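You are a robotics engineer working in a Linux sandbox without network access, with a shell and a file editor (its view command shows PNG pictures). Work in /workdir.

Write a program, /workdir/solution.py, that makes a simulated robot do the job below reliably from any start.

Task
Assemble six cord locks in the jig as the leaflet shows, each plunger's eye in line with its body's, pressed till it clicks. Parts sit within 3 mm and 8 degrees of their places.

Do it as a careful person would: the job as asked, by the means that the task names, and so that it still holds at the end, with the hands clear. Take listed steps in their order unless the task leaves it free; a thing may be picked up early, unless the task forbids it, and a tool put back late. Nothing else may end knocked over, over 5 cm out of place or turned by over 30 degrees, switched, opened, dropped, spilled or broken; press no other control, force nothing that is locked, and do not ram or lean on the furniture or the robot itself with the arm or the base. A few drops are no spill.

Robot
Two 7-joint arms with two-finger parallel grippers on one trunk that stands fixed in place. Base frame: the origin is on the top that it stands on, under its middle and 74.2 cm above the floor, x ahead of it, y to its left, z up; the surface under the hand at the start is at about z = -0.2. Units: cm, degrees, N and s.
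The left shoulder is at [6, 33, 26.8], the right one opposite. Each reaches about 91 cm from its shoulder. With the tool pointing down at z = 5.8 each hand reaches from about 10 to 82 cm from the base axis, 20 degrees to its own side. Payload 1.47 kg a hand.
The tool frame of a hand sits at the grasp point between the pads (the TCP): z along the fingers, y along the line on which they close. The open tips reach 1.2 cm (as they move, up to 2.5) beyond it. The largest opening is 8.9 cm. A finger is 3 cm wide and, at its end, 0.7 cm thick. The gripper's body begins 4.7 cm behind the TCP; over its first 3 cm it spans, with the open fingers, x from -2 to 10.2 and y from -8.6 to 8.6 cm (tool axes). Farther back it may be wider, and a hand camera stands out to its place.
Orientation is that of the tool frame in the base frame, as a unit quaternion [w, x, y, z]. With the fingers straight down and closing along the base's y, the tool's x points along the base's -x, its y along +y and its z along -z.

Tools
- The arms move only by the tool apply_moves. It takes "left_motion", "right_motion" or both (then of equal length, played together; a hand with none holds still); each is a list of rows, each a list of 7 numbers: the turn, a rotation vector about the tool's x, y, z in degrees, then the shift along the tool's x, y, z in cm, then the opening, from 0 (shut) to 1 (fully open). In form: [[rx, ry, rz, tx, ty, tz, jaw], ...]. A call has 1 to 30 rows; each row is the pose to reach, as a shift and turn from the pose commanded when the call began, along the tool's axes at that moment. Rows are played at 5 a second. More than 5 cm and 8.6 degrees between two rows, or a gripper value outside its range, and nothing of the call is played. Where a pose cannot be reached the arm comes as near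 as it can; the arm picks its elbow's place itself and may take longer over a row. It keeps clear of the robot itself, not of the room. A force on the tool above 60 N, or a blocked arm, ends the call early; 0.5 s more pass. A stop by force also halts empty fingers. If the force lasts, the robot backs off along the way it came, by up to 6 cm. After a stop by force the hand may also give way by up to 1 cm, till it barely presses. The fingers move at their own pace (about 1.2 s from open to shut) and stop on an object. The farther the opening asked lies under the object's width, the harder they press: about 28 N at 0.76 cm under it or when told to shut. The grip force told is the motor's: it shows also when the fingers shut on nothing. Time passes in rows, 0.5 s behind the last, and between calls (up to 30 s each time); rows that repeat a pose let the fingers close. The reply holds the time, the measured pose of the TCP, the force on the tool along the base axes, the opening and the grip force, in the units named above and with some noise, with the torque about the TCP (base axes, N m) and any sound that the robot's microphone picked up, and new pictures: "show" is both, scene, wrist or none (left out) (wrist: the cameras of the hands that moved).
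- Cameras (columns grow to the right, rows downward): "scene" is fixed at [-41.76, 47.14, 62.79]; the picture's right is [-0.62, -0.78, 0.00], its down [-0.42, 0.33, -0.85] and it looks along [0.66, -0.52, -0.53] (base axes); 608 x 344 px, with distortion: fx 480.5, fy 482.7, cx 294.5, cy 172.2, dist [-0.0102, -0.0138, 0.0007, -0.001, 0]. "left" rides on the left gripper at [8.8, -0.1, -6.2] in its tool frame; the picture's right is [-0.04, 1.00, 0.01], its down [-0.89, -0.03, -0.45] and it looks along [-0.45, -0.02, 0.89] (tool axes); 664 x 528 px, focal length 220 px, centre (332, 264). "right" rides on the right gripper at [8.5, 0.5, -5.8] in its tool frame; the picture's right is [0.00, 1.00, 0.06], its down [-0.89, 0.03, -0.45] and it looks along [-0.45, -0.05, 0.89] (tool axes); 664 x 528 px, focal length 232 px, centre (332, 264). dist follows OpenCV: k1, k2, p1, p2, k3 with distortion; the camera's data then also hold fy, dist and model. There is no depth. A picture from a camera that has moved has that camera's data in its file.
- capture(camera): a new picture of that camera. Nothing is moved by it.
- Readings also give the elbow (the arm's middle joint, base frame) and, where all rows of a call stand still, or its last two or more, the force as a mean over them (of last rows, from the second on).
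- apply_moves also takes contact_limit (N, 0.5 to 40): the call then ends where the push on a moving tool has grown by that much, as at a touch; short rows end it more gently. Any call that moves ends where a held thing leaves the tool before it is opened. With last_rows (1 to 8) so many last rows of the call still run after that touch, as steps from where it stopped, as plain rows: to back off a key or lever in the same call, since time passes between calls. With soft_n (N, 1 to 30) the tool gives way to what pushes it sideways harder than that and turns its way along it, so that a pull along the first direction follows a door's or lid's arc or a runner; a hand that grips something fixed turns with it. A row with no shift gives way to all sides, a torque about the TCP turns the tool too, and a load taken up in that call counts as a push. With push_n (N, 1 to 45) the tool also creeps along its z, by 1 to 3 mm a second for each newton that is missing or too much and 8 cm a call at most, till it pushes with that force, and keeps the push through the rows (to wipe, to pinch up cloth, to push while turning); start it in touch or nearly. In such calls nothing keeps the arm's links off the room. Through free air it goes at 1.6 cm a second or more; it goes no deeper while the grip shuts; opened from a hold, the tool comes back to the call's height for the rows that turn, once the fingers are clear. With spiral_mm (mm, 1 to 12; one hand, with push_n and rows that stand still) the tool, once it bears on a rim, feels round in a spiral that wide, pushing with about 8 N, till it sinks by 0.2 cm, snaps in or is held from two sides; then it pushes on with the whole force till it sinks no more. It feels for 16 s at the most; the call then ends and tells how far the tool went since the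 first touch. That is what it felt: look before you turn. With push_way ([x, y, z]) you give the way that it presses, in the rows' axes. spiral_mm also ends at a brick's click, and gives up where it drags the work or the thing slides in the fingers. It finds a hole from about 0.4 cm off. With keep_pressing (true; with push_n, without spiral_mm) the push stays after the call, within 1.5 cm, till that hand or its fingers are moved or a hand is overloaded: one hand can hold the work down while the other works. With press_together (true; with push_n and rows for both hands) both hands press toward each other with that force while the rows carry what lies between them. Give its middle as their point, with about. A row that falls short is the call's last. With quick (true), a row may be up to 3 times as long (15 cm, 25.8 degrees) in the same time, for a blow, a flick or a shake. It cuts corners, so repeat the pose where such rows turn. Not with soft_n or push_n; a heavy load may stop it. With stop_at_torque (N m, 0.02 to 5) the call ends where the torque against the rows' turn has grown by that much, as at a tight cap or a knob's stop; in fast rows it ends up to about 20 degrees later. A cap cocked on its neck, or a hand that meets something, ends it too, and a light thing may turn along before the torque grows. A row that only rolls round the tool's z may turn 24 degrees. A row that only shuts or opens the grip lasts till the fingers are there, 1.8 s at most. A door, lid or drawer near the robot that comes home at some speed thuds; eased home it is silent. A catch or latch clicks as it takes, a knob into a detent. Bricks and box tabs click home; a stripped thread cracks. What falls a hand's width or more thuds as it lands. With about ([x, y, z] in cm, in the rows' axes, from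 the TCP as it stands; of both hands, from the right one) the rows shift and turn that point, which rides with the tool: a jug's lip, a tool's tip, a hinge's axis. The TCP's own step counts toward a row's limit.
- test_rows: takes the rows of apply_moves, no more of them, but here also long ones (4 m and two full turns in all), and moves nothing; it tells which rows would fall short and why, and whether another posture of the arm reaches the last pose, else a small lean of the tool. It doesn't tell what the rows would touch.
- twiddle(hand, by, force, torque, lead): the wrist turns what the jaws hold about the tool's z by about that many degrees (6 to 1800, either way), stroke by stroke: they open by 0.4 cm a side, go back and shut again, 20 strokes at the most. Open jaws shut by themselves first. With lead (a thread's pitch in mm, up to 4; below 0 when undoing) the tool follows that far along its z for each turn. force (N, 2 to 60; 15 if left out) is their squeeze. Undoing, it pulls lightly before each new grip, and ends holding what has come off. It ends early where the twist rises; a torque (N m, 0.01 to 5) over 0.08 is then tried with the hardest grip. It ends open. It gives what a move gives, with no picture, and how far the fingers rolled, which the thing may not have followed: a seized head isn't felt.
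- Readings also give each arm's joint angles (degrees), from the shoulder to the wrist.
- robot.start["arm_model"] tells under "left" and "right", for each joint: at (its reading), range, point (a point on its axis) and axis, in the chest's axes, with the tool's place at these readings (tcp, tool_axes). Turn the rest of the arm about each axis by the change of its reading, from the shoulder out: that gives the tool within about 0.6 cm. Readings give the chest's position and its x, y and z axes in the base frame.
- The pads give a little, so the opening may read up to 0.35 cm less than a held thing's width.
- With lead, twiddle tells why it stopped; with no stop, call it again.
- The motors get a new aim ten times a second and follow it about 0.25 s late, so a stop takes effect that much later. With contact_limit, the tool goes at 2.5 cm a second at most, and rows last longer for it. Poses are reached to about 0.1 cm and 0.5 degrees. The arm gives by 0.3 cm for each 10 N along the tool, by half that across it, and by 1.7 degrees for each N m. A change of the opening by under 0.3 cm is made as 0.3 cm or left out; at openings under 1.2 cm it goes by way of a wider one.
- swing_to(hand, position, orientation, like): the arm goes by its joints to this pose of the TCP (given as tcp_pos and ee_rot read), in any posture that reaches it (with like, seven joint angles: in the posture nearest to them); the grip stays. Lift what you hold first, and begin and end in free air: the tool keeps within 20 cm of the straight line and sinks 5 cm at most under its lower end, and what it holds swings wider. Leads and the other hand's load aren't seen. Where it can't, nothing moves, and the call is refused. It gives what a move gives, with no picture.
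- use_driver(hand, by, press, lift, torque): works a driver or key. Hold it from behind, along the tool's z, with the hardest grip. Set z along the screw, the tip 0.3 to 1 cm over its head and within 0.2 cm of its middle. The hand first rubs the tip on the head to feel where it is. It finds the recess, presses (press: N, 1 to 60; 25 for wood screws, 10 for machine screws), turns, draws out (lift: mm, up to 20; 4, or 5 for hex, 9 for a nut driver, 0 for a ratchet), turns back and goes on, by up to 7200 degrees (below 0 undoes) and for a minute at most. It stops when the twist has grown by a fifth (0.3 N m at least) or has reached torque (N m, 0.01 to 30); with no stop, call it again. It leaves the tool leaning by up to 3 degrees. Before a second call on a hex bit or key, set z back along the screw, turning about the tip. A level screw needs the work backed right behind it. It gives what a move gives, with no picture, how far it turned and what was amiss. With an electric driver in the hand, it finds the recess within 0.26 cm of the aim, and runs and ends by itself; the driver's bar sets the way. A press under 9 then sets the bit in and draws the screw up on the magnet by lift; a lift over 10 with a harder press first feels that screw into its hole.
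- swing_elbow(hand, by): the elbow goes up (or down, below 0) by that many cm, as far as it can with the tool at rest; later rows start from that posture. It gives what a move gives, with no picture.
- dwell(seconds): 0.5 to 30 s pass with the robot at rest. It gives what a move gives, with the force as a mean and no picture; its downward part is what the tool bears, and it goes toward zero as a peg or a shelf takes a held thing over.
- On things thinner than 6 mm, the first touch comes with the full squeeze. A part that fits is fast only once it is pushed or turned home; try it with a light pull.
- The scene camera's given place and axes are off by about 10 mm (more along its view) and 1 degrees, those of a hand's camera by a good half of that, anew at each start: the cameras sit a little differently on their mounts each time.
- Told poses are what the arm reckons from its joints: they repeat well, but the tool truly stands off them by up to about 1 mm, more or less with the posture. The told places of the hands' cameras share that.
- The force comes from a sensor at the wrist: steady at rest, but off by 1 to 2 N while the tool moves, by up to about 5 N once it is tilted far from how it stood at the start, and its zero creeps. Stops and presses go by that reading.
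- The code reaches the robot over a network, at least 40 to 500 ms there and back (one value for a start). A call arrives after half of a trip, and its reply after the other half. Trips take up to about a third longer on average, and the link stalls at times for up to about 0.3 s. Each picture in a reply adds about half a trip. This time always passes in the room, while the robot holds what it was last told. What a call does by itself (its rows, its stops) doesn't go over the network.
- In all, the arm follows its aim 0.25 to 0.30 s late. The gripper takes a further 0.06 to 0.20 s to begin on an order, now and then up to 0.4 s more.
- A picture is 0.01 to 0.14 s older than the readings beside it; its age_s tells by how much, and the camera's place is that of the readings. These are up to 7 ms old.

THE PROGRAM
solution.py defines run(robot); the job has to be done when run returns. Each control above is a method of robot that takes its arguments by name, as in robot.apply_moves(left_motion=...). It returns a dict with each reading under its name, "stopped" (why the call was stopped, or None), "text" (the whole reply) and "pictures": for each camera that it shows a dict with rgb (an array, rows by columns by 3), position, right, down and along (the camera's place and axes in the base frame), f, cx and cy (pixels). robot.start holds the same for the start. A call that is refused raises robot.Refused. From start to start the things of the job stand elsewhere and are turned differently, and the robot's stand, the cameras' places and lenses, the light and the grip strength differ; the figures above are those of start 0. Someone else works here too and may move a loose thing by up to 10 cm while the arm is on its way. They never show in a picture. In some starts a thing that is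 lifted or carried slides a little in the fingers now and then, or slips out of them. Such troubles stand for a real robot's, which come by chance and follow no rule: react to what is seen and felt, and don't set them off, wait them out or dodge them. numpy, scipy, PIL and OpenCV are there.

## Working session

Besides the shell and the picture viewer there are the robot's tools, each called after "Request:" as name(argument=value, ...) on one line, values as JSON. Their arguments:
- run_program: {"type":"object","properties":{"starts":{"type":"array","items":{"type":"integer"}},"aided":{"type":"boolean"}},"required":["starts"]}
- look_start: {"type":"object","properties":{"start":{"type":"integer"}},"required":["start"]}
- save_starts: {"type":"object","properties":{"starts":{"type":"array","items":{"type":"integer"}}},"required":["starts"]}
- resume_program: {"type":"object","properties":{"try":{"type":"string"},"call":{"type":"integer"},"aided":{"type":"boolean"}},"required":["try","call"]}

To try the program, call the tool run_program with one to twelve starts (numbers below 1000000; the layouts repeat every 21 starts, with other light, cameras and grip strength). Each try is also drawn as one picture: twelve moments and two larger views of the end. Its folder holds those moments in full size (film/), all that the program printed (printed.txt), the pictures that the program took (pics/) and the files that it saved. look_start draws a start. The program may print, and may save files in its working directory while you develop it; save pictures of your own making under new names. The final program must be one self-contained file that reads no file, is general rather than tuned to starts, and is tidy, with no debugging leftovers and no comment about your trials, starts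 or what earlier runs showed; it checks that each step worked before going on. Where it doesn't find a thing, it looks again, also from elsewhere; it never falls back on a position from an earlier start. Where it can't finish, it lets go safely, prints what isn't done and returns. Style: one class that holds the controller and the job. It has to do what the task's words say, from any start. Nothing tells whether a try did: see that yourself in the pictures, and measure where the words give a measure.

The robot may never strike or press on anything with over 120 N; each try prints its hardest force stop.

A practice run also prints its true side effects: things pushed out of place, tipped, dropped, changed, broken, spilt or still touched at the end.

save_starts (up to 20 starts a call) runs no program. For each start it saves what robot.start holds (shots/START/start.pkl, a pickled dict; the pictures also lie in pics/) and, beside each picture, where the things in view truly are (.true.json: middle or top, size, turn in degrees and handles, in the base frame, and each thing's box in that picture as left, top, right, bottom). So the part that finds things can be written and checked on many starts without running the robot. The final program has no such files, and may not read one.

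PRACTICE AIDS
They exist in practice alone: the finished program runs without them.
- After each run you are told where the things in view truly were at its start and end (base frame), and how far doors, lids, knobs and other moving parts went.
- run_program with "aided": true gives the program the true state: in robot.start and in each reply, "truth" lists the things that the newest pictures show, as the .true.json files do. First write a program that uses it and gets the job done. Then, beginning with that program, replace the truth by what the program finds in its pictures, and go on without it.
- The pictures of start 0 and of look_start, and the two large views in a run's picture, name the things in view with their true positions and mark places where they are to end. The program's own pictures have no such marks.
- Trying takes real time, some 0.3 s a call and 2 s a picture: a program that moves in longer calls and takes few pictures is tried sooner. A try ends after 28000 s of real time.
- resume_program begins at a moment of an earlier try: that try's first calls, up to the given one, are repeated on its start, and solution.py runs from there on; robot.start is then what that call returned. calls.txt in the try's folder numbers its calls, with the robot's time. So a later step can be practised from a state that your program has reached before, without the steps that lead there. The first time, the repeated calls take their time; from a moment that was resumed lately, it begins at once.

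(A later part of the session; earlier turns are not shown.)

View /tmp/show.png

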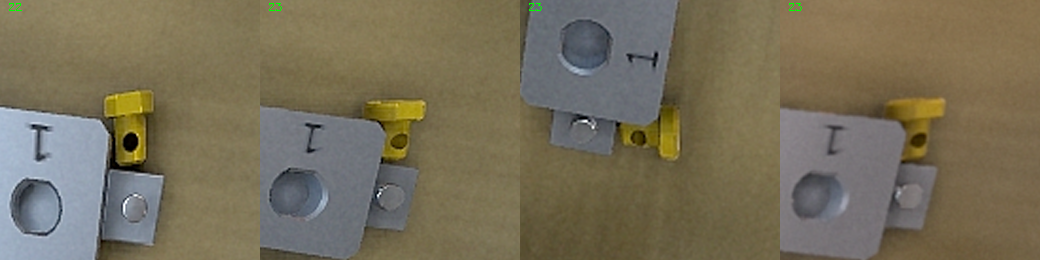

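```bash
cd /workdir && wc -l src/* && cat src/00_head* src/05_util* src/07_shapes* src/08_things* src/10_init*
```

```text
    49 src/00_head.py
    74 src/05_util.py
    63 src/07_shapes.py
    51 src/08_things.py
    31 src/10_init.py
   196 src/20_kin.py
   217 src/30_move.py
   137 src/40_camera.py
    60 src/45_fit.py
   173 src/50_survey.py
    30 src/52_leaflet.py
    45 src/54_racks.py
   217 src/56_parts.py
   133 src/60_plan.py
   167 src/70_handle.py
   202 src/80_job.py
  1845 total
"""Assemble six barrel cord locks in their jig, as the leaflet shows.

Units are cm, degrees and N. A pose is a 4 x 4 matrix in the base frame.
"""
import heapq
import itertools
from types import SimpleNamespace as Record

import cv2
import numpy as np
from scipy import ndimage
from scipy.spatial.transform import Rotation

X, Y, Z = np.eye(3)
HANDS = ("left", "right")
POINTING_DOWN = np.diag([-1.0, 1.0, -1.0])

# How far the tool may stand off its aim, since the arm moves in small steps.
LEAST_STEP = np.array([0.07] * 3 + [0.4] * 3)

# How high the hand waits over a grip, and up to what cost a planned grip counts as easy.
HOVER, EASY = 3.5, 6.0

# The force that counts as a touch, and the forces with which a plunger is pressed in turn.
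TOUCH, PRESSES = 5.5, (8, 16, 24, 31, 37, 42, 45, 45, 49, 53)

# Where a part is tried in turn when it meets a rim: shifts across and along the line on which
# the fingers close, and a turn about the vertical.
AIMS = [(0, 0, 0), (0.14, 0, 0), (-0.14, 0, 0), (0, 0.12, 3), (0, -0.12, -3), (0.28, 0, 0), (-0.28, 0, 0)]

# The gripper: its widest gap, and how far the tips reach past the TCP at a gap.
WIDEST = 8.89
TIP_REACH = ([0.0, 1.0, 1.7, 3.0, 5.0, 7.0, 8.89], [2.45, 2.5, 2.52, 2.5, 2.28, 1.85, 1.2])

# Balls that cover an arm: link, middle (from the shoulder, joints at zero), radius.
ARM_BALLS = np.array([
    [0, 0, 0, -25, 6.3], [0, 0, 0, -18, 5], [0, 0, 0, -12, 5], [0, 0, 0, -6, 5.3],
    [1, 0, 0, 0, 5.5], [2, 0, 7, 0, 5.2], [2, 0, 8, 6, 4], [2, 0, 5, 12, 5], [2, 0, 0, 16, 5],
    [3, 0, 0, 22, 5], [3, 5.3, 0, 29.3, 5.2], [4, 5.3, -6, 29.3, 5], [4, 1, -7, 36, 4],
    [4, -2.5, -3, 41, 4.7], [4, -2.5, 0, 45, 4.5], [5, -2.5, 0, 50, 4.2], [5, -2.5, -3.5, 54, 4],
    [5, -2.5, -7, 58, 3.3], [5, -2.5, -6, 63.5, 4.2], [6, -2.5, 0, 63.5, 4],
    [6, -10.1, 0, 61.5, 4], [6, -9.5, 0, 66, 4.3]])

# Balls that cover the gripper's body: middle in the tool frame, radius.
PALM_BALLS = np.array([
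    [0, 0, -17.5, 4.2], [0, 1.8, -13, 3.8], [0, -1.8, -13, 3.8], [0, 2.4, -9.5, 3.2],
    [0, -2.4, -9.5, 3.2], [0, 3, -6.8, 2.5], [0, -3, -6.8, 2.5], [0, 0, -6.8, 2.5],
    [-4.3, 0, -9.7, 2.2], [-4.3, 0, -11.3, 2.2], [5.5, 0, -11, 1.3]])


def unit(v):
    v = np.asarray(v, float)
    return v / np.maximum(np.linalg.norm(v, axis=-1, keepdims=True), 1e-12)


def turn(axis, degrees):
    """The rotation matrix about an axis; a stack of them for an array of angles."""
    return Rotation.from_rotvec(np.radians(degrees)[..., None] * unit(axis)).as_matrix()


def turn_vector(matrix):
    return Rotation.from_matrix(matrix).as_rotvec(degrees=True)


def angle_about(axis, a, b):
    """The angle that takes a to b about an axis."""
    a, b = (v - axis * np.sum(v * axis, -1, keepdims=True) for v in (a, b))
    return np.degrees(np.arctan2(np.sum(np.cross(a, b) * axis, -1), np.sum(a * b, -1)))


def wrap(degrees, period=360.0):
    return (degrees + period / 2) % period - period / 2


def tilt(pose):
    """The angle between a frame's z and the vertical."""
    return np.degrees(np.arccos(np.clip(pose[..., 2, 2], -1, 1)))


def pose_of(position=(0, 0, 0), rotation=np.eye(3)):
    shape = np.broadcast_shapes(np.shape(position)[:-1], np.shape(rotation)[:-2])
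    pose = np.zeros(shape + (4, 4))
    pose[..., :3, :3], pose[..., :3, 3], pose[..., 3, 3] = rotation, position, 1
    return pose


def small_pose(six):
    """The pose for a shift and a rotation vector."""
    return pose_of(six[:3], Rotation.from_rotvec(six[3:], degrees=True).as_matrix())


def raised(pose, by):
    return pose_of(Z * by) @ pose


def spun(pose, degrees):
    """The pose turned about its own z."""
    return pose @ pose_of(rotation=turn(Z, degrees))


def placed(pose, points):
    """Points of a frame (or a stack of frames) in its parent's coordinates."""
    return points @ np.swapaxes(pose[..., :3, :3], -1, -2) + pose[..., None, :3, 3]


def box(pose, half, rounding=0.0):
    return Record(pose=pose, half=np.array(half, float), rounding=rounding)


def box_distance(points, solid):
    """Signed distance from a box whose upright edges are rounded."""
    d = np.abs((points - solid.pose[:3, 3]) @ solid.pose[:3, :3]) - solid.half
    a, b = d[..., 0] + solid.rounding, d[..., 1] + solid.rounding
    flat = np.hypot(np.maximum(a, 0), np.maximum(b, 0)) + np.minimum(np.maximum(a, b), 0)
    a, b = flat - solid.rounding, d[..., 2]
    return np.hypot(np.maximum(a, 0), np.maximum(b, 0)) + np.minimum(np.maximum(a, b), 0)


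def clearance(points, radii, solids):
    """The least gap between balls (last but one axis) and any of the boxes."""
    gaps = [(box_distance(points, solid) - radii).min(-1) for solid in solids]
    return np.min(gaps, axis=0) if gaps else np.full(points.shape[:-2], 99.0)



def ring(radius, flat=np.inf, count=40):
    """The outline of a circle with two flats."""
    angles = (np.arange(count) + 0.5) * 2 * np.pi / count
    return np.c_[radius * np.cos(angles), np.clip(radius * np.sin(angles), -flat, flat)]


def plate(length, width, cut):
    """The outline of a rectangle with its corners cut."""
    a, b = length / 2, width / 2
    half = np.array([(a, cut - b), (a, b - cut), (a - cut, b), (cut - a, b), (-a, b - cut)])
    half = np.concatenate([np.linspace(p, q, int(np.linalg.norm(q - p) / 0.4) + 1, endpoint=False)
                           for p, q in zip(half, half[1:])])
    return np.r_[half, -half]


def level(outline, height):
    return np.c_[outline, np.full(len(outline), height)]


def eyes(radius, flat, size, height):
    """The two mouths of a hole that crosses a barrel along y."""
    x, z = ring(size, count=20).T
    y = np.minimum(np.sqrt(radius ** 2 - x ** 2), flat)
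    return [np.c_[x, side * y, z + height] for side in (1, -1)]


def make_shape(prisms, holes=()):
    """A thing made of convex prisms (outline, foot, top), with the rims of its holes."""
    shape = Record(hulls=[], faces=[], holes=list(holes))
    loops = list(holes)
    for outline, foot, top in prisms:
        sides = unit(np.roll(outline, -1, 0) - outline) @ [[0, -1], [1, 0]]
        shape.faces.append((np.r_[level(sides, 0), [Z, -Z]],
                            np.r_[np.sum(sides * outline, 1), top, -foot]))
        loops += [level(outline, foot), level(outline, top)]
        shape.hulls.append(np.concatenate(loops[-2:]))
    shape.points = np.concatenate([(loop + np.roll(loop, 1, 0)) / 2 for loop in loops])
    shape.tangents = np.concatenate([loop - np.roll(loop, 1, 0) for loop in loops])
    shape.half = np.ptp(shape.points, axis=0) / 2
    shape.middle = shape.points.min(0) + shape.half
    return shape


def visible_edges(shape, eye):
    """Points and tangents of the edges and flanks that are seen from a place in the shape's frame."""
    points, tangents = [shape.points], [shape.tangents]
    for hull in shape.hulls:
        foot, top = np.split(hull, 2)
        bearing = angle_about(Z, -eye, foot - eye)
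        if np.ptp(bearing) < 170:
            count = int((top[0, 2] - foot[0, 2]) / 0.14)
            for i in (bearing.argmin(), bearing.argmax()):
                points.append(np.linspace(foot[i], top[i], count + 2)[1:-1])
                tangents.append(np.tile(0.14 * Z, (count, 1)))
    points, tangents = np.concatenate(points), np.concatenate(tangents)
    seen = np.ones(len(points), bool)
    for normals, offsets in shape.faces:
        rates = (eye - points) @ normals.T + 1e-9
        shares = (offsets - 0.02 - points @ normals.T) / rates
        seen &= np.where(rates < 0, shares, 0).max(1).clip(0) > np.where(rates > 0, shares, 1).min(1)
    return points[seen], tangents[seen]


# The things at their nominal size. A part's frame has z up its axis from the end that goes in
# first, and y through its eye. The jig's frame lies on its top, x along the nests from 1 to 6.
PITCH, JIG_HEIGHT, NEST_DEPTH = 3.8, 1.5, 0.9
NESTS = np.outer((np.arange(6) - 2.5) * PITCH, X)
JIG = make_shape([(plate(23.9, 4.91, 0.36) - [0, 0.4], -JIG_HEIGHT, 0)],
                 [level(ring(0.995, 0.9, 24), 0) + nest for nest in NESTS])
RACK = (20.7, 4.4, 1.43)
KINDS = ("body", "spring", "plunger")
SHAPES = {
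    "body": make_shape([(ring(0.835, 0.745), 0, 2.57)],
                       [level(ring(0.57, count=28), 2.57), *eyes(0.835, 0.745, 0.29, 1.86)]),
    "spring": make_shape([(ring(0.49, count=28), 0, 1.3)]),
    "plunger": make_shape([(ring(0.515, count=28), 0.03, 1.48), (ring(0.825, 0.725), 1.48, 2.0)],
                          eyes(0.515, 0.515, 0.27, 0.69))}

# The part of the bench that belongs to the job, in the jig's frame: its middle and half its size.
BENCH = ((4, 0, 0), (41.5, 29.5))

# Holes that stand out from the wall on both sides: middle, the way it faces, step to the wall.
MARKS = {"body": np.array([[(0, 0, 2.57), Z, 0.7 * X]]
                          + [[(0, side * 0.72, 1.86), side * Y, 0.47 * Z] for side in (1, -1)]
                          + [[(0, side * 0.66, 1.86), -side * Y, 0.42 * X] for side in (1, -1)]),
         "plunger": np.array([[(0, side * 0.47, 0.69), side * Y, 0.45 * Z] for side in (1, -1)])}

# The angles between its axis and the vertical at which each kind of part can rest.
TILTS = {"body": (0, 90), "spring": (0, 90), "plunger": (0, 81, 180)}

# Where each kind can be held across its axis: height, radius, and half the width over the flats.
# The first place of each leaves the part free to go into the jig.
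HOLDS = {"body": [(2.05, 0.85, 0.75), (1.3, 0.85, 0.75), (0.55, 0.85, 0.75)],
         "spring": [(1.1, 0.49, 0.49), (0.65, 0.49, 0.49)],
         "plunger": [(1.74, 0.85, 0.75), (0.5, 0.52, 0.52)]}

# Heights above a nest's floor: of the rim that a part has to pass, and at which it may be let go.
RIMS = {"body": 0.9, "spring": 2.6, "plunger": 2.6}
SEATS = {"body": (0,), "spring": (2.05, 2.25), "plunger": (1.63,)}

# How far past that height each kind is aimed; a plunger must not click before it is in line.
PAST = {"body": 0.1, "spring": 0.0, "plunger": -0.2}

# Mixes of log red, green and blue in which each colour stands out from the wood.
TINTS = {"red": (1, -1, 0), "yellow": (0, 1, -1), "blue": (-1, 0, 1), "steel": (-0.5, -0.5, 1)}
HUES = {"red": 355, "yellow": 45, "blue": 220}


def colour_name(rgb):
    hue = cv2.cvtColor(np.float32([[rgb]]), cv2.COLOR_RGB2HSV)[0, 0, 0]
    return min(HUES, key=lambda name: abs(wrap(hue - HUES[name])))


class CordLockJob:
    """The controller of both arms, their eyes, and the job itself."""

    def __init__(self, robot):
        self.robot = robot
        self.reply = robot.start
        self.arms = {hand: self.describe_arm(hand) for hand in HANDS}
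        self.table = 0.0
        self.scale = 1.0
        self.jig = None
        self.leaflet = None
        self.racks = []
        self.fences = []
        self.parts = []
        self.nests = []
        self.setbacks = []
        self.clicks = 0
        self.last_seen = None
        self.tried = []
        self.extent = np.zeros(3)
        self.views = []
        self.matches = np.zeros((0, 6))
        self.trunk = [box(pose_of([0, 0, 2]), [5.55, 5.55, 6], 5.55),
                      box(pose_of([-1.3, 0, 9.2]), [10, 2.8, 1.4]),
                      box(pose_of([-11, 0, 47], turn(Y, -18)), [2.2, 2.2, 39], 2.2)]
        self.feet = [box(pose_of(arm.points[0] * [1, 1, 0] + middle), half, rounding)
                     for arm in self.arms.values()
                     for middle, half, rounding in (([-0.55, 0, -2], [8.6, 6.55, 2], 0),
                                                    ([0, 0, 0], [6.3, 6.3, 2], 6.3),
                                                    ([0, 0, 16], [5, 5, 16], 5))]
```

```bash
cd /workdir && cat src/20_kin* src/30_move*
```

```text
    # ------------------------------------------------------------ kinematics

    def describe_arm(self, hand):
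        """The arm's geometry with all joints at zero, and its present state."""
        start = self.robot.start
        model, chest = start["arm_model"][hand], np.array(start["chest position"])
        tool = pose_of(chest + model["tcp"],
                       Rotation.from_matrix(np.transpose(model["tool_axes"])).as_matrix())
        arm = Record(hand=hand, limits=np.array(model["range"]), axes=unit(model["axis"]),
                     points=chest + model["point"], gap=start[hand + "_finger_gap"], load=None)
        arm.limits[5, 0] = 2  # the wrist is never bent through its straight position
        links = self.links(arm, -np.array(model["at"]))[1:]
        arm.axes = np.round(np.einsum("nij,nj->ni", links[:, :3, :3], arm.axes))
        arm.points = placed(links, arm.points[:, None])[:, 0]
        arm.tool = links[-1] @ tool
        arm.aim = self.told_pose(arm)
        arm.mount = np.linalg.inv(arm.aim) @ self.told_camera(start["pictures"][hand])
        arm.errors, arm.strains = np.zeros(12), {}
        return arm

    def other(self, arm):
        return self.arms["left" if arm.hand == "right" else "right"]

    def joints(self, arm):
        return np.array(self.reply[arm.hand + "_joint angles"])

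    def told_pose(self, arm):
        quaternion = np.roll(self.reply[arm.hand + "_ee_rot"], -1)
        return pose_of(self.reply[arm.hand + "_tcp_pos"], Rotation.from_quat(quaternion).as_matrix())

    @staticmethod
    def links(arm, joints):
        """How far the foot and each link have moved from where they are at zero."""
        frames = [np.broadcast_to(np.eye(4), joints.shape[:-1] + (4, 4))]
        for i in range(7):
            rotation = turn(arm.axes[i], joints[..., i])
            frames.append(frames[-1] @ pose_of(arm.points[i] - rotation @ arm.points[i], rotation))
        return np.stack(frames, -3)

    def forward(self, arm, joints):
        return self.links(arm, joints)[..., 7, :, :] @ arm.tool

    def sag(self, arm, joints, errors):
        """What takes a told pose to the true one, given the errors of the joint readings."""
        return (self.forward(arm, joints + np.r_[errors[6:], 0])
                @ np.linalg.inv(self.forward(arm, joints)))

    def tool_pose(self, arm):
        return self.sag(arm, self.joints(arm), arm.errors) @ self.told_pose(arm)

    def follow(self, arm, joints, pose):
        """The joints that reach a nearby pose with the least change; None if there are none."""
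        for _ in range(30):
            links = self.links(arm, joints)[1:]
            tool = links[-1] @ arm.tool
            error = np.r_[(pose[:3, 3] - tool[:3, 3]) / 30,
                          np.radians(turn_vector(pose[:3, :3] @ tool[:3, :3].T))]
            if np.abs(error).max() < 1e-3:
                return joints
            axes = np.einsum("nij,nj->ni", links[:, :3, :3], arm.axes)
            levers = tool[:3, 3] - placed(links, arm.points[:, None])[:, 0]
            rates = np.c_[np.cross(axes, levers) / 30, axes]
            step = np.degrees(rates @ np.linalg.solve(rates.T @ rates + 1e-4 * np.eye(6), error))
            joints = joints + step * min(1, 12 / np.abs(step).max())
        return None

    @staticmethod
    def inverse(arm, pose):
        """All postures that reach a pose, in closed form for a sweep of the last joint."""
        shoulder, elbow, wrist = arm.points[[0, 3, 4]]
        sense, upper, fore = arm.axes[0, 2], elbow - shoulder, wrist - elbow
        last = np.arange(-172.0, 173.0, 4.0)
        hand = pose[:3, :3] @ arm.tool[:3, :3].T @ turn(Z, -sense * last)
        span = pose[:3, 3] - hand @ (arm.tool[:3, 3] - wrist) - shoulder
        cosine = ((np.sum(span ** 2, 1) - upper @ upper - fore @ fore)
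                  / (2 * np.linalg.norm(upper) * np.linalg.norm(fore)))
        bend = np.degrees(np.arccos(np.clip(cosine, -1, 1))) + angle_about(Y, fore, upper)
        bent = turn(Y, bend)
        folded, line = unit(upper + bent @ fore), unit(span)
        side = unit(np.cross(Z, line))
        aligned = (np.stack([line, side, np.cross(line, side)], -1)
                   @ np.stack([folded, Y + 0 * folded, np.cross(folded, Y)], -2))
        fifth, sixth = aligned @ bent @ Z, hand @ Y
        along5, along6 = np.sum(fifth * line, 1), np.sum(sixth * line, 1)
        square = -along5 * along6 / np.sqrt((1 - along5 ** 2) * (1 - along6 ** 2) + 1e-12)
        valid = (np.abs(cosine) < 0.97) & (np.abs(square) < 1)
        found = []
        for sign in (1, -1):
            swivel = (angle_about(line, fifth, sixth)
                      + sign * np.degrees(np.arccos(np.clip(square, -1, 1))))
            r = turn(line, swivel) @ aligned
            w = np.swapaxes(r @ bent, 1, 2) @ hand
            for lean in (1, -1):
                angles = np.degrees([
                    sense * np.arctan2(lean * r[:, 1, 2], lean * r[:, 0, 2]),
                    lean * np.arccos(np.clip(r[:, 2, 2], -1, 1)),
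                    sense * np.arctan2(lean * r[:, 2, 1], -lean * r[:, 2, 0]), np.radians(bend),
                    sense * np.arctan2(-w[:, 0, 1], w[:, 1, 1]),
                    np.arctan2(-w[:, 2, 0], w[:, 2, 2]), np.radians(last)])
                found.append(angles.T[valid])
        found = np.concatenate(found)
        return found[np.all((found > arm.limits[:, 0] + 3) & (found < arm.limits[:, 1] - 3), 1)]

    @staticmethod
    def tip_reach(gap):
        return np.interp(gap, *TIP_REACH)

    def finger_points(self, gap):
        """Points over the last 3 cm of both fingers, in the tool frame."""
        blade = itertools.product(np.linspace(-1.5, 1.5, 7), (0, 0.7), (0, 0.6, 1.2, 2, 3))
        rib = itertools.product((-0.8, 0, 0.8), (1.35,), (1.2, 2, 3))
        one = np.array([*blade, *rib]) * [1, 1, -1] + [0, gap / 2, self.tip_reach(gap)]
        return np.r_[one, one * [1, -1, 1]]

    def hand_balls(self, arm, gap, fingers=True):
        """Balls that cover the gripper and its camera, with or without the finger ends."""
        one = [[0, 4.2, -7.1, 1.3], [0, 2.7, -5.9, 1.2], [0, 1.1, -4.6, 1.6]]
        if fingers:
            one += [[x, 0.5, z, 0.9] for x in (-0.9, 0.9) for z in (-0.6, -1.9, -3.2)]
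        one = np.array(one) + [0, gap / 2, self.tip_reach(gap), 0]
        camera = np.r_[arm.mount[:3, 3] - 1.8 * arm.mount[:3, 2], 2.6]
        balls = np.r_[PALM_BALLS, [camera], one, one * [1, -1, 1, 1]]
        if fingers and arm.load:
            balls = np.r_[balls, [np.r_[arm.load.middle, 1.4]]]
        return balls

    def hand_gap(self, arm, pose, gap, solids, fingers=True):
        balls = self.hand_balls(arm, gap, fingers)
        return clearance(placed(pose, balls[:, :3]), balls[:, 3], solids)

    def arm_balls(self, arm, joints):
        """Middles and radii of the balls on the arm, followed by those on its hand."""
        links, hand = self.links(arm, joints), self.hand_balls(arm, arm.gap)
        middles = placed(links[..., ARM_BALLS[:, 0].astype(int), :, :],
                         (ARM_BALLS[:, 1:4] + arm.points[0])[:, None])[..., 0, :]
        return (np.concatenate([middles, placed(links[..., 7, :, :] @ arm.tool, hand[:, :3])], -2),
                np.r_[ARM_BALLS[:, 4], hand[:, 3]])

    def gaps(self, arm, joints, other_joints=None):
        """For each posture: the gap to the robot itself, of the links to the room, of the hand."""
        middles, radii = self.arm_balls(arm, joints)
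        other, count = self.other(arm), len(ARM_BALLS)
        theirs, their_radii = self.arm_balls(
            other, self.joints(other) if other_joints is None else other_joints)

        def between(mine, far, far_radii):
            apart = np.linalg.norm(middles[:, mine, None] - far[..., None, :, :], axis=-1)
            return (apart - radii[mine, None] - far_radii).min((1, 2))

        own = np.min([between(slice(16, None), middles[:, :10], radii[:10]),
                      between(slice(count + 1, None), middles[:, 10:18], radii[10:18]) + 1.5,
                      between(slice(5, None), theirs, their_radii),
                      clearance(middles[:, 5:], radii[5:], self.trunk)], axis=0)
        room = self.furniture() + self.fences
        return (own, clearance(middles[:, 5:count], radii[5:count], room),
                clearance(middles[:, count:], radii[count:], room + self.feet + self.part_boxes()))

    def strain(self, arm, joints, other_joints=None):
        """How awkward each posture is; infinite where it is not allowed."""
        own, room, _ = self.gaps(arm, joints, other_joints)
        margin = np.minimum(joints - arm.limits[:, 0], arm.limits[:, 1] - joints)
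        wanted = np.array([60, 30, 60, 12, 40, 30, 30])
        elbow = placed(self.links(arm, joints)[:, 3], arm.points[3:4])[:, 0]
        cost = (4 * np.sum(np.maximum(0, 1 - margin / wanted) ** 2, 1)
                + ((57 - elbow[:, 2]) / 20) ** 2 + np.sum((joints[:, [2, 4]] / 150) ** 2, 1)
                + (np.maximum(0, 5 - own) / 2) ** 2 + (np.maximum(0, 7 - room) / 3) ** 2)
        allowed = (own > 0.6) & (room > 2.5) & (margin.min(1) > 2.5) & (elbow[:, 2] > 26)
        return np.where(allowed, cost, np.inf)

    def postures(self, arm, pose):
        """Allowed postures for a pose while the other arm is parked, with their strain."""
        joints = self.inverse(arm, pose)
        if not len(joints):
            return joints, np.zeros(0)
        cost = self.strain(arm, joints, self.parking(self.other(arm)))
        return joints[np.isfinite(cost)], cost[np.isfinite(cost)]

    def least_strain(self, arm, pose):
        key = tuple(np.round(pose[:3] * [20, 20, 20, 1]).flat)
        if key not in arm.strains:
            arm.strains[key] = self.postures(arm, pose)[1].min(initial=np.inf)
        failures = sum(failed is arm and np.abs((pose - there) * [8, 8, 8, 1]).max() < 3
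                       for failed, there in self.setbacks)
        return arm.strains[key] + 3 * failures

    @staticmethod
    def upright(arm, heading, last, bend=130):
        """A compact posture with the tool high up and pointing down."""
        return np.array([arm.axes[0, 2] * heading, -40, 0, bend, 0, 220 - bend, last], float)

    def parking(self, arm):
        """The posture in which an idle arm faces away from the work."""
        work = (self.jig.pose[:3, 3] if self.jig else 30 * X) - arm.points[0]
        away = np.degrees(np.arctan2(work[1], work[0])) + 80
        return self.upright(arm, away, self.joints(arm)[6], 95)

    # ---------------------------------------------------------------- motion

    @staticmethod
    def line(start, end, step=4.5, spin=None):
        """Poses along a straight way; spin is the turn about the vertical taken on it."""
        turned = end[:3, :3] @ start[:3, :3].T
        if spin is None:
            spin = np.degrees(np.arctan2(turned[1, 0] - turned[0, 1], turned[0, 0] + turned[1, 1]))
        rest, shift = turn_vector(turn(Z, -spin) @ turned), end[:3, 3] - start[:3, 3]
        count = int(max(np.linalg.norm(shift) / step, np.linalg.norm(rest + spin * Z) / 8)) + 1
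        share = np.arange(1, count + 1) / count
        tilts = Rotation.from_rotvec(np.outer(share, rest), degrees=True).as_matrix()
        return list(pose_of(start[:3, 3] + np.outer(share, shift),
                            turn(Z, share * spin) @ tilts @ start[:3, :3]))

    @staticmethod
    def rows(arm, poses):
        steps = np.linalg.inv(arm.aim) @ np.array(poses)
        opening = np.full(len(steps), np.clip(arm.gap / WIDEST, 0, 1))
        return {arm.hand + "_motion":
                np.c_[turn_vector(steps[:, :3, :3]), steps[:, :3, 3], opening].tolist()}

    def listen(self):
        self.clicks += any(word in str(self.reply.get("heard")) for word in ("snap", "click"))

    def arrived(self, arm, goal):
        """Note where the arm is now aimed, and tell whether that is the goal."""
        off = np.linalg.inv(goal) @ self.told_pose(arm)
        off = np.r_[off[:3, 3], turn_vector(off[:3, :3])]
        beyond = off - np.clip(off, -LEAST_STEP, LEAST_STEP)
        there = not self.reply["stopped"] and np.all(np.abs(beyond) < 7 * LEAST_STEP)
        arm.aim = goal @ small_pose(beyond if there else off)
        self.listen()
        if arm.load and self.reply[arm.hand + "_finger_gap"] < arm.gap + 0.15:
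            arm.load, self.last_seen = None, arm.aim[:3, 3]
            raise RuntimeError("the part slipped out of the fingers")
        return there

    def play(self, arm, poses, **options):
        """Take the tool through the poses; False if it was stopped or fell short."""
        for first in range(0, len(poses), 30):
            chunk = poses[first:first + 30]
            self.reply = self.robot.apply_moves(**self.rows(arm, chunk), **options)
            if not self.arrived(arm, chunk[-1]):
                return False
        return True

    def slide(self, arm, goal, step=4.5, **options):
        return self.play(arm, self.line(arm.aim, goal, step), **options)

    def close_in(self, arm, goal, step=1.0, **options):
        """Slide to a true pose, allowing for the errors of the joint readings."""
        return self.slide(arm, np.linalg.inv(self.sag(arm, self.joints(arm), arm.errors)) @ goal, step, **options)

    def set_gap(self, arm, gap):
        arm.gap = gap
        self.play(arm, [arm.aim] * 2)
        return self.reply[arm.hand + "_finger_gap"]

    def way_is_free(self, arm, joints):
        """Whether a run of postures keeps its distance, or at least what its ends have."""
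        fading = np.linalg.norm(self.forward(arm, joints)[:, None, :3, 3]
                                - self.forward(arm, joints[[0, -1]])[:, :3, 3], axis=-1)
        for gap, wanted in zip(self.gaps(arm, joints), (2.0, 3.5, 1.8)):
            if np.any(gap < np.minimum(wanted, (gap[[0, -1]] - 0.3 + 0.1 * fading).min(1))):
                return False
        return bool(np.all((joints[1:] > arm.limits[:, 0] + 2) & (joints[1:] < arm.limits[:, 1] - 2)))

    def trail(self, arm, joints, poses):
        """The posture in which the arm ends if its tool follows the poses; None if it cannot."""
        trail = [joints]
        for pose in poses:
            joints = self.follow(arm, joints, pose)
            if (joints is None or np.abs(joints - trail[-1]).max() > 35
                    or np.any((joints < arm.limits[:, 0]) | (joints > arm.limits[:, 1]))):
                return None
            trail.append(joints)
        return joints if self.way_is_free(arm, np.array(trail)) else None

    @staticmethod
    def to_open_space(arm, pose):
        """The level shift that brings a pose to the free space in front of the arm."""
        return np.r_[[29, arm.points[0, 1] / 3] - pose[:2, 3], 0]

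    def straight_ways(self, arm, goal):
        """Yield the free ways of the tool to a pose, low ones first, each with its last posture."""
        spin = angle_about(Z, arm.aim[:3, 1], goal[:3, 1])
        for lift, bow in ((None, 0), (0, 0), (3, 0), (3, 0.6), (9, 0), (9, 1)):
            for by in sorted(spin + np.array([0, 360, -360]), key=abs)[:2]:
                if lift is None:
                    poses = self.line(arm.aim, goal, spin=by)
                else:
                    height = max(arm.aim[2, 3], goal[2, 3]) + lift
                    begin, end = (raised(pose, height - pose[2, 3]) for pose in (arm.aim, goal))
                    across = self.line(begin, end, spin=by)
                    half = (len(across) + 1) // 2
                    via, share = across[half - 1], half / len(across)
                    via = pose_of(bow * self.to_open_space(arm, via)) @ via
                    poses = (self.line(arm.aim, begin) + self.line(begin, via, spin=by * share)
                             + self.line(via, end, spin=by * (1 - share)) + self.line(end, goal))
                joints = self.trail(arm, self.joints(arm), poses)
                if joints is not None:
                    yield poses, joints

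    def ways_out(self, arm, joints, pose):
        """The stops that the tool can reach from a pose by going up and toward open space."""
        stops = [Record(joints=joints, poses=[pose])]
        for lift, share in ((6, 0), (15, 0), (27, 0), (2, 0.5), (9, 0.5), (9, 1)):
            top = raised(pose, lift)
            poses = [pose, *self.line(pose, top),
                     *self.line(top, pose_of(share * self.to_open_space(arm, top)) @ top)]
            stops.append(Record(joints=self.trail(arm, joints, poses), poses=poses))
        return [stop for stop in stops if stop.joints is not None]

    def swing_cost(self, arm, start, end):
        """What speaks against a swing: nearness to the robot itself; infinite if it is not free."""
        joints = np.linspace(start, end, int(np.abs(end - start)[:6].max() / 3) + 12)
        way = self.forward(arm, joints)[:, :3, 3]
        chord = way[-1] - way[0]
        share = np.clip((way - way[0]) @ chord / max(chord @ chord, 1e-6), 0, 1)
        if (np.linalg.norm(way - way[0] - np.outer(share, chord), axis=1).max() > 18
                or way[:, 2].min() < way[[0, -1], 2].min() - 4 or not self.way_is_free(arm, joints)):
            return np.inf
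        return 50 * max(0, 9.5 - self.gaps(arm, joints)[0].min())

    def route(self, arm, goals, refused):
        """The best chain of stops, joined by swings, from here to one of the goals; or None."""
        starts, between = self.ways_out(arm, self.joints(arm), arm.aim), []
        for joints in np.linspace(starts[0].joints, goals[0].joints, 3):
            heading = angle_about(Z, X, self.forward(arm, joints)[:3, 3] - arm.points[0])
            joints = self.upright(arm, heading, joints[6])
            between.append(Record(joints=joints, poses=[self.forward(arm, joints)]))
        chains = [(first, *via, last) for first in starts for last in goals
                  for count in range(4) for via in itertools.combinations(between, count)]
        costs = np.array([12.0 * (len(chain[0].poses) + len(chain[-1].poses)) for chain in chains])
        unchecked = {}
        for i, chain in enumerate(chains):
            for a, b in zip(chain, chain[1:]):
                costs[i] += np.linalg.norm(a.joints - b.joints) + 40
                unchecked.setdefault((id(a), id(b)), []).append(i)
        while np.isfinite(costs.min()):
            chain = chains[costs.argmin()]
            legs = [(a, b) for a, b in zip(chain, chain[1:]) if (id(a), id(b)) in unchecked]
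            if not legs:
                return chain
            a, b = legs[0]
            alike = sum(np.abs(leg - [a.joints, b.joints]).max() < 10 for leg in refused)
            costs[unchecked.pop((id(a), id(b)))] += (
                np.inf if alike else self.swing_cost(arm, a.joints, b.joints))
        return None

    def swing(self, arm, joints, pose):
        """Bring the tool to a pose and the arm to a posture; False if there is no free way."""
        goals, refused = self.ways_out(arm, joints, pose), []
        for _ in range(6):
            stops = self.route(arm, goals, refused)
            if not stops or not self.play(arm, stops[0].poses[1:]):
                return False
            try:
                for stop in stops[1:]:
                    target = stop.poses[-1]
                    self.reply = self.robot.swing_to(
                        hand=arm.hand, position=target[:3, 3].tolist(), like=stop.joints.tolist(),
                        orientation=np.roll(Rotation.from_matrix(target[:3, :3]).as_quat(), 1).tolist())
                    if not self.arrived(arm, target) or np.abs(self.joints(arm) - stop.joints).max() > 20:
                        return False
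                return self.play(arm, stop.poses[-2::-1])
            except self.robot.Refused:
                refused.append(np.array([self.joints(arm), stop.joints]))
        return False

    def park(self, arm):
        goal = self.parking(arm)
        return (np.abs(self.joints(arm) - goal).max() < 10
                or self.swing(arm, goal, self.forward(arm, goal)))

    def travel(self, arm, pose, hover=0.0):
        """Bring the tool through free air to a pose, or over it, with the other arm parked.

        A hand that carries a part keeps low, so it rather puts up with an awkward posture.
        """
        (joints, cost), goal = self.postures(arm, pose), raised(pose, hover)
        if not len(joints) or not self.park(self.other(arm)):
            return False
        for tolerated in cost.min() + np.array([5 if arm.load else 1, 5, 10, 50]):
            for poses, last in itertools.islice(self.straight_ways(arm, goal), 2):
                last = self.follow(arm, last, pose)
                if last is not None and self.strain(arm, last[None])[0] < tolerated:
                    if self.play(arm, poses):
                        return True
                    break
            best = np.argmin(cost + np.linalg.norm(joints - self.joints(arm), axis=1) / 300)
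            over = self.follow(arm, joints[best], goal)
            if np.isfinite(cost[best]) and over is not None and self.swing(arm, over, goal):
                return True
            cost[np.abs(joints - joints[best]).max(1) < 20] = np.inf
        return False

    def hover(self, arm, pose):
        if not self.travel(arm, pose, HOVER):
            self.setbacks.append((arm, pose))
            raise RuntimeError("the arm found no free way")

    def easiest(self, options, patience=600):
        """Yield options (arm, pose, cost), best first, with the arm's strain counted in."""
        queue = [(option.cost, i, False) for i, option in enumerate(options)]
        heapq.heapify(queue)
        while queue:
            cost, i, counted = heapq.heappop(queue)
            if counted:
                options[i].cost = cost
                yield options[i]
            elif patience > 0:
                patience -= 1
                cost += self.least_strain(options[i].arm, options[i].pose)
                if np.isfinite(cost):
                    heapq.heappush(queue, (cost, i, True))
```

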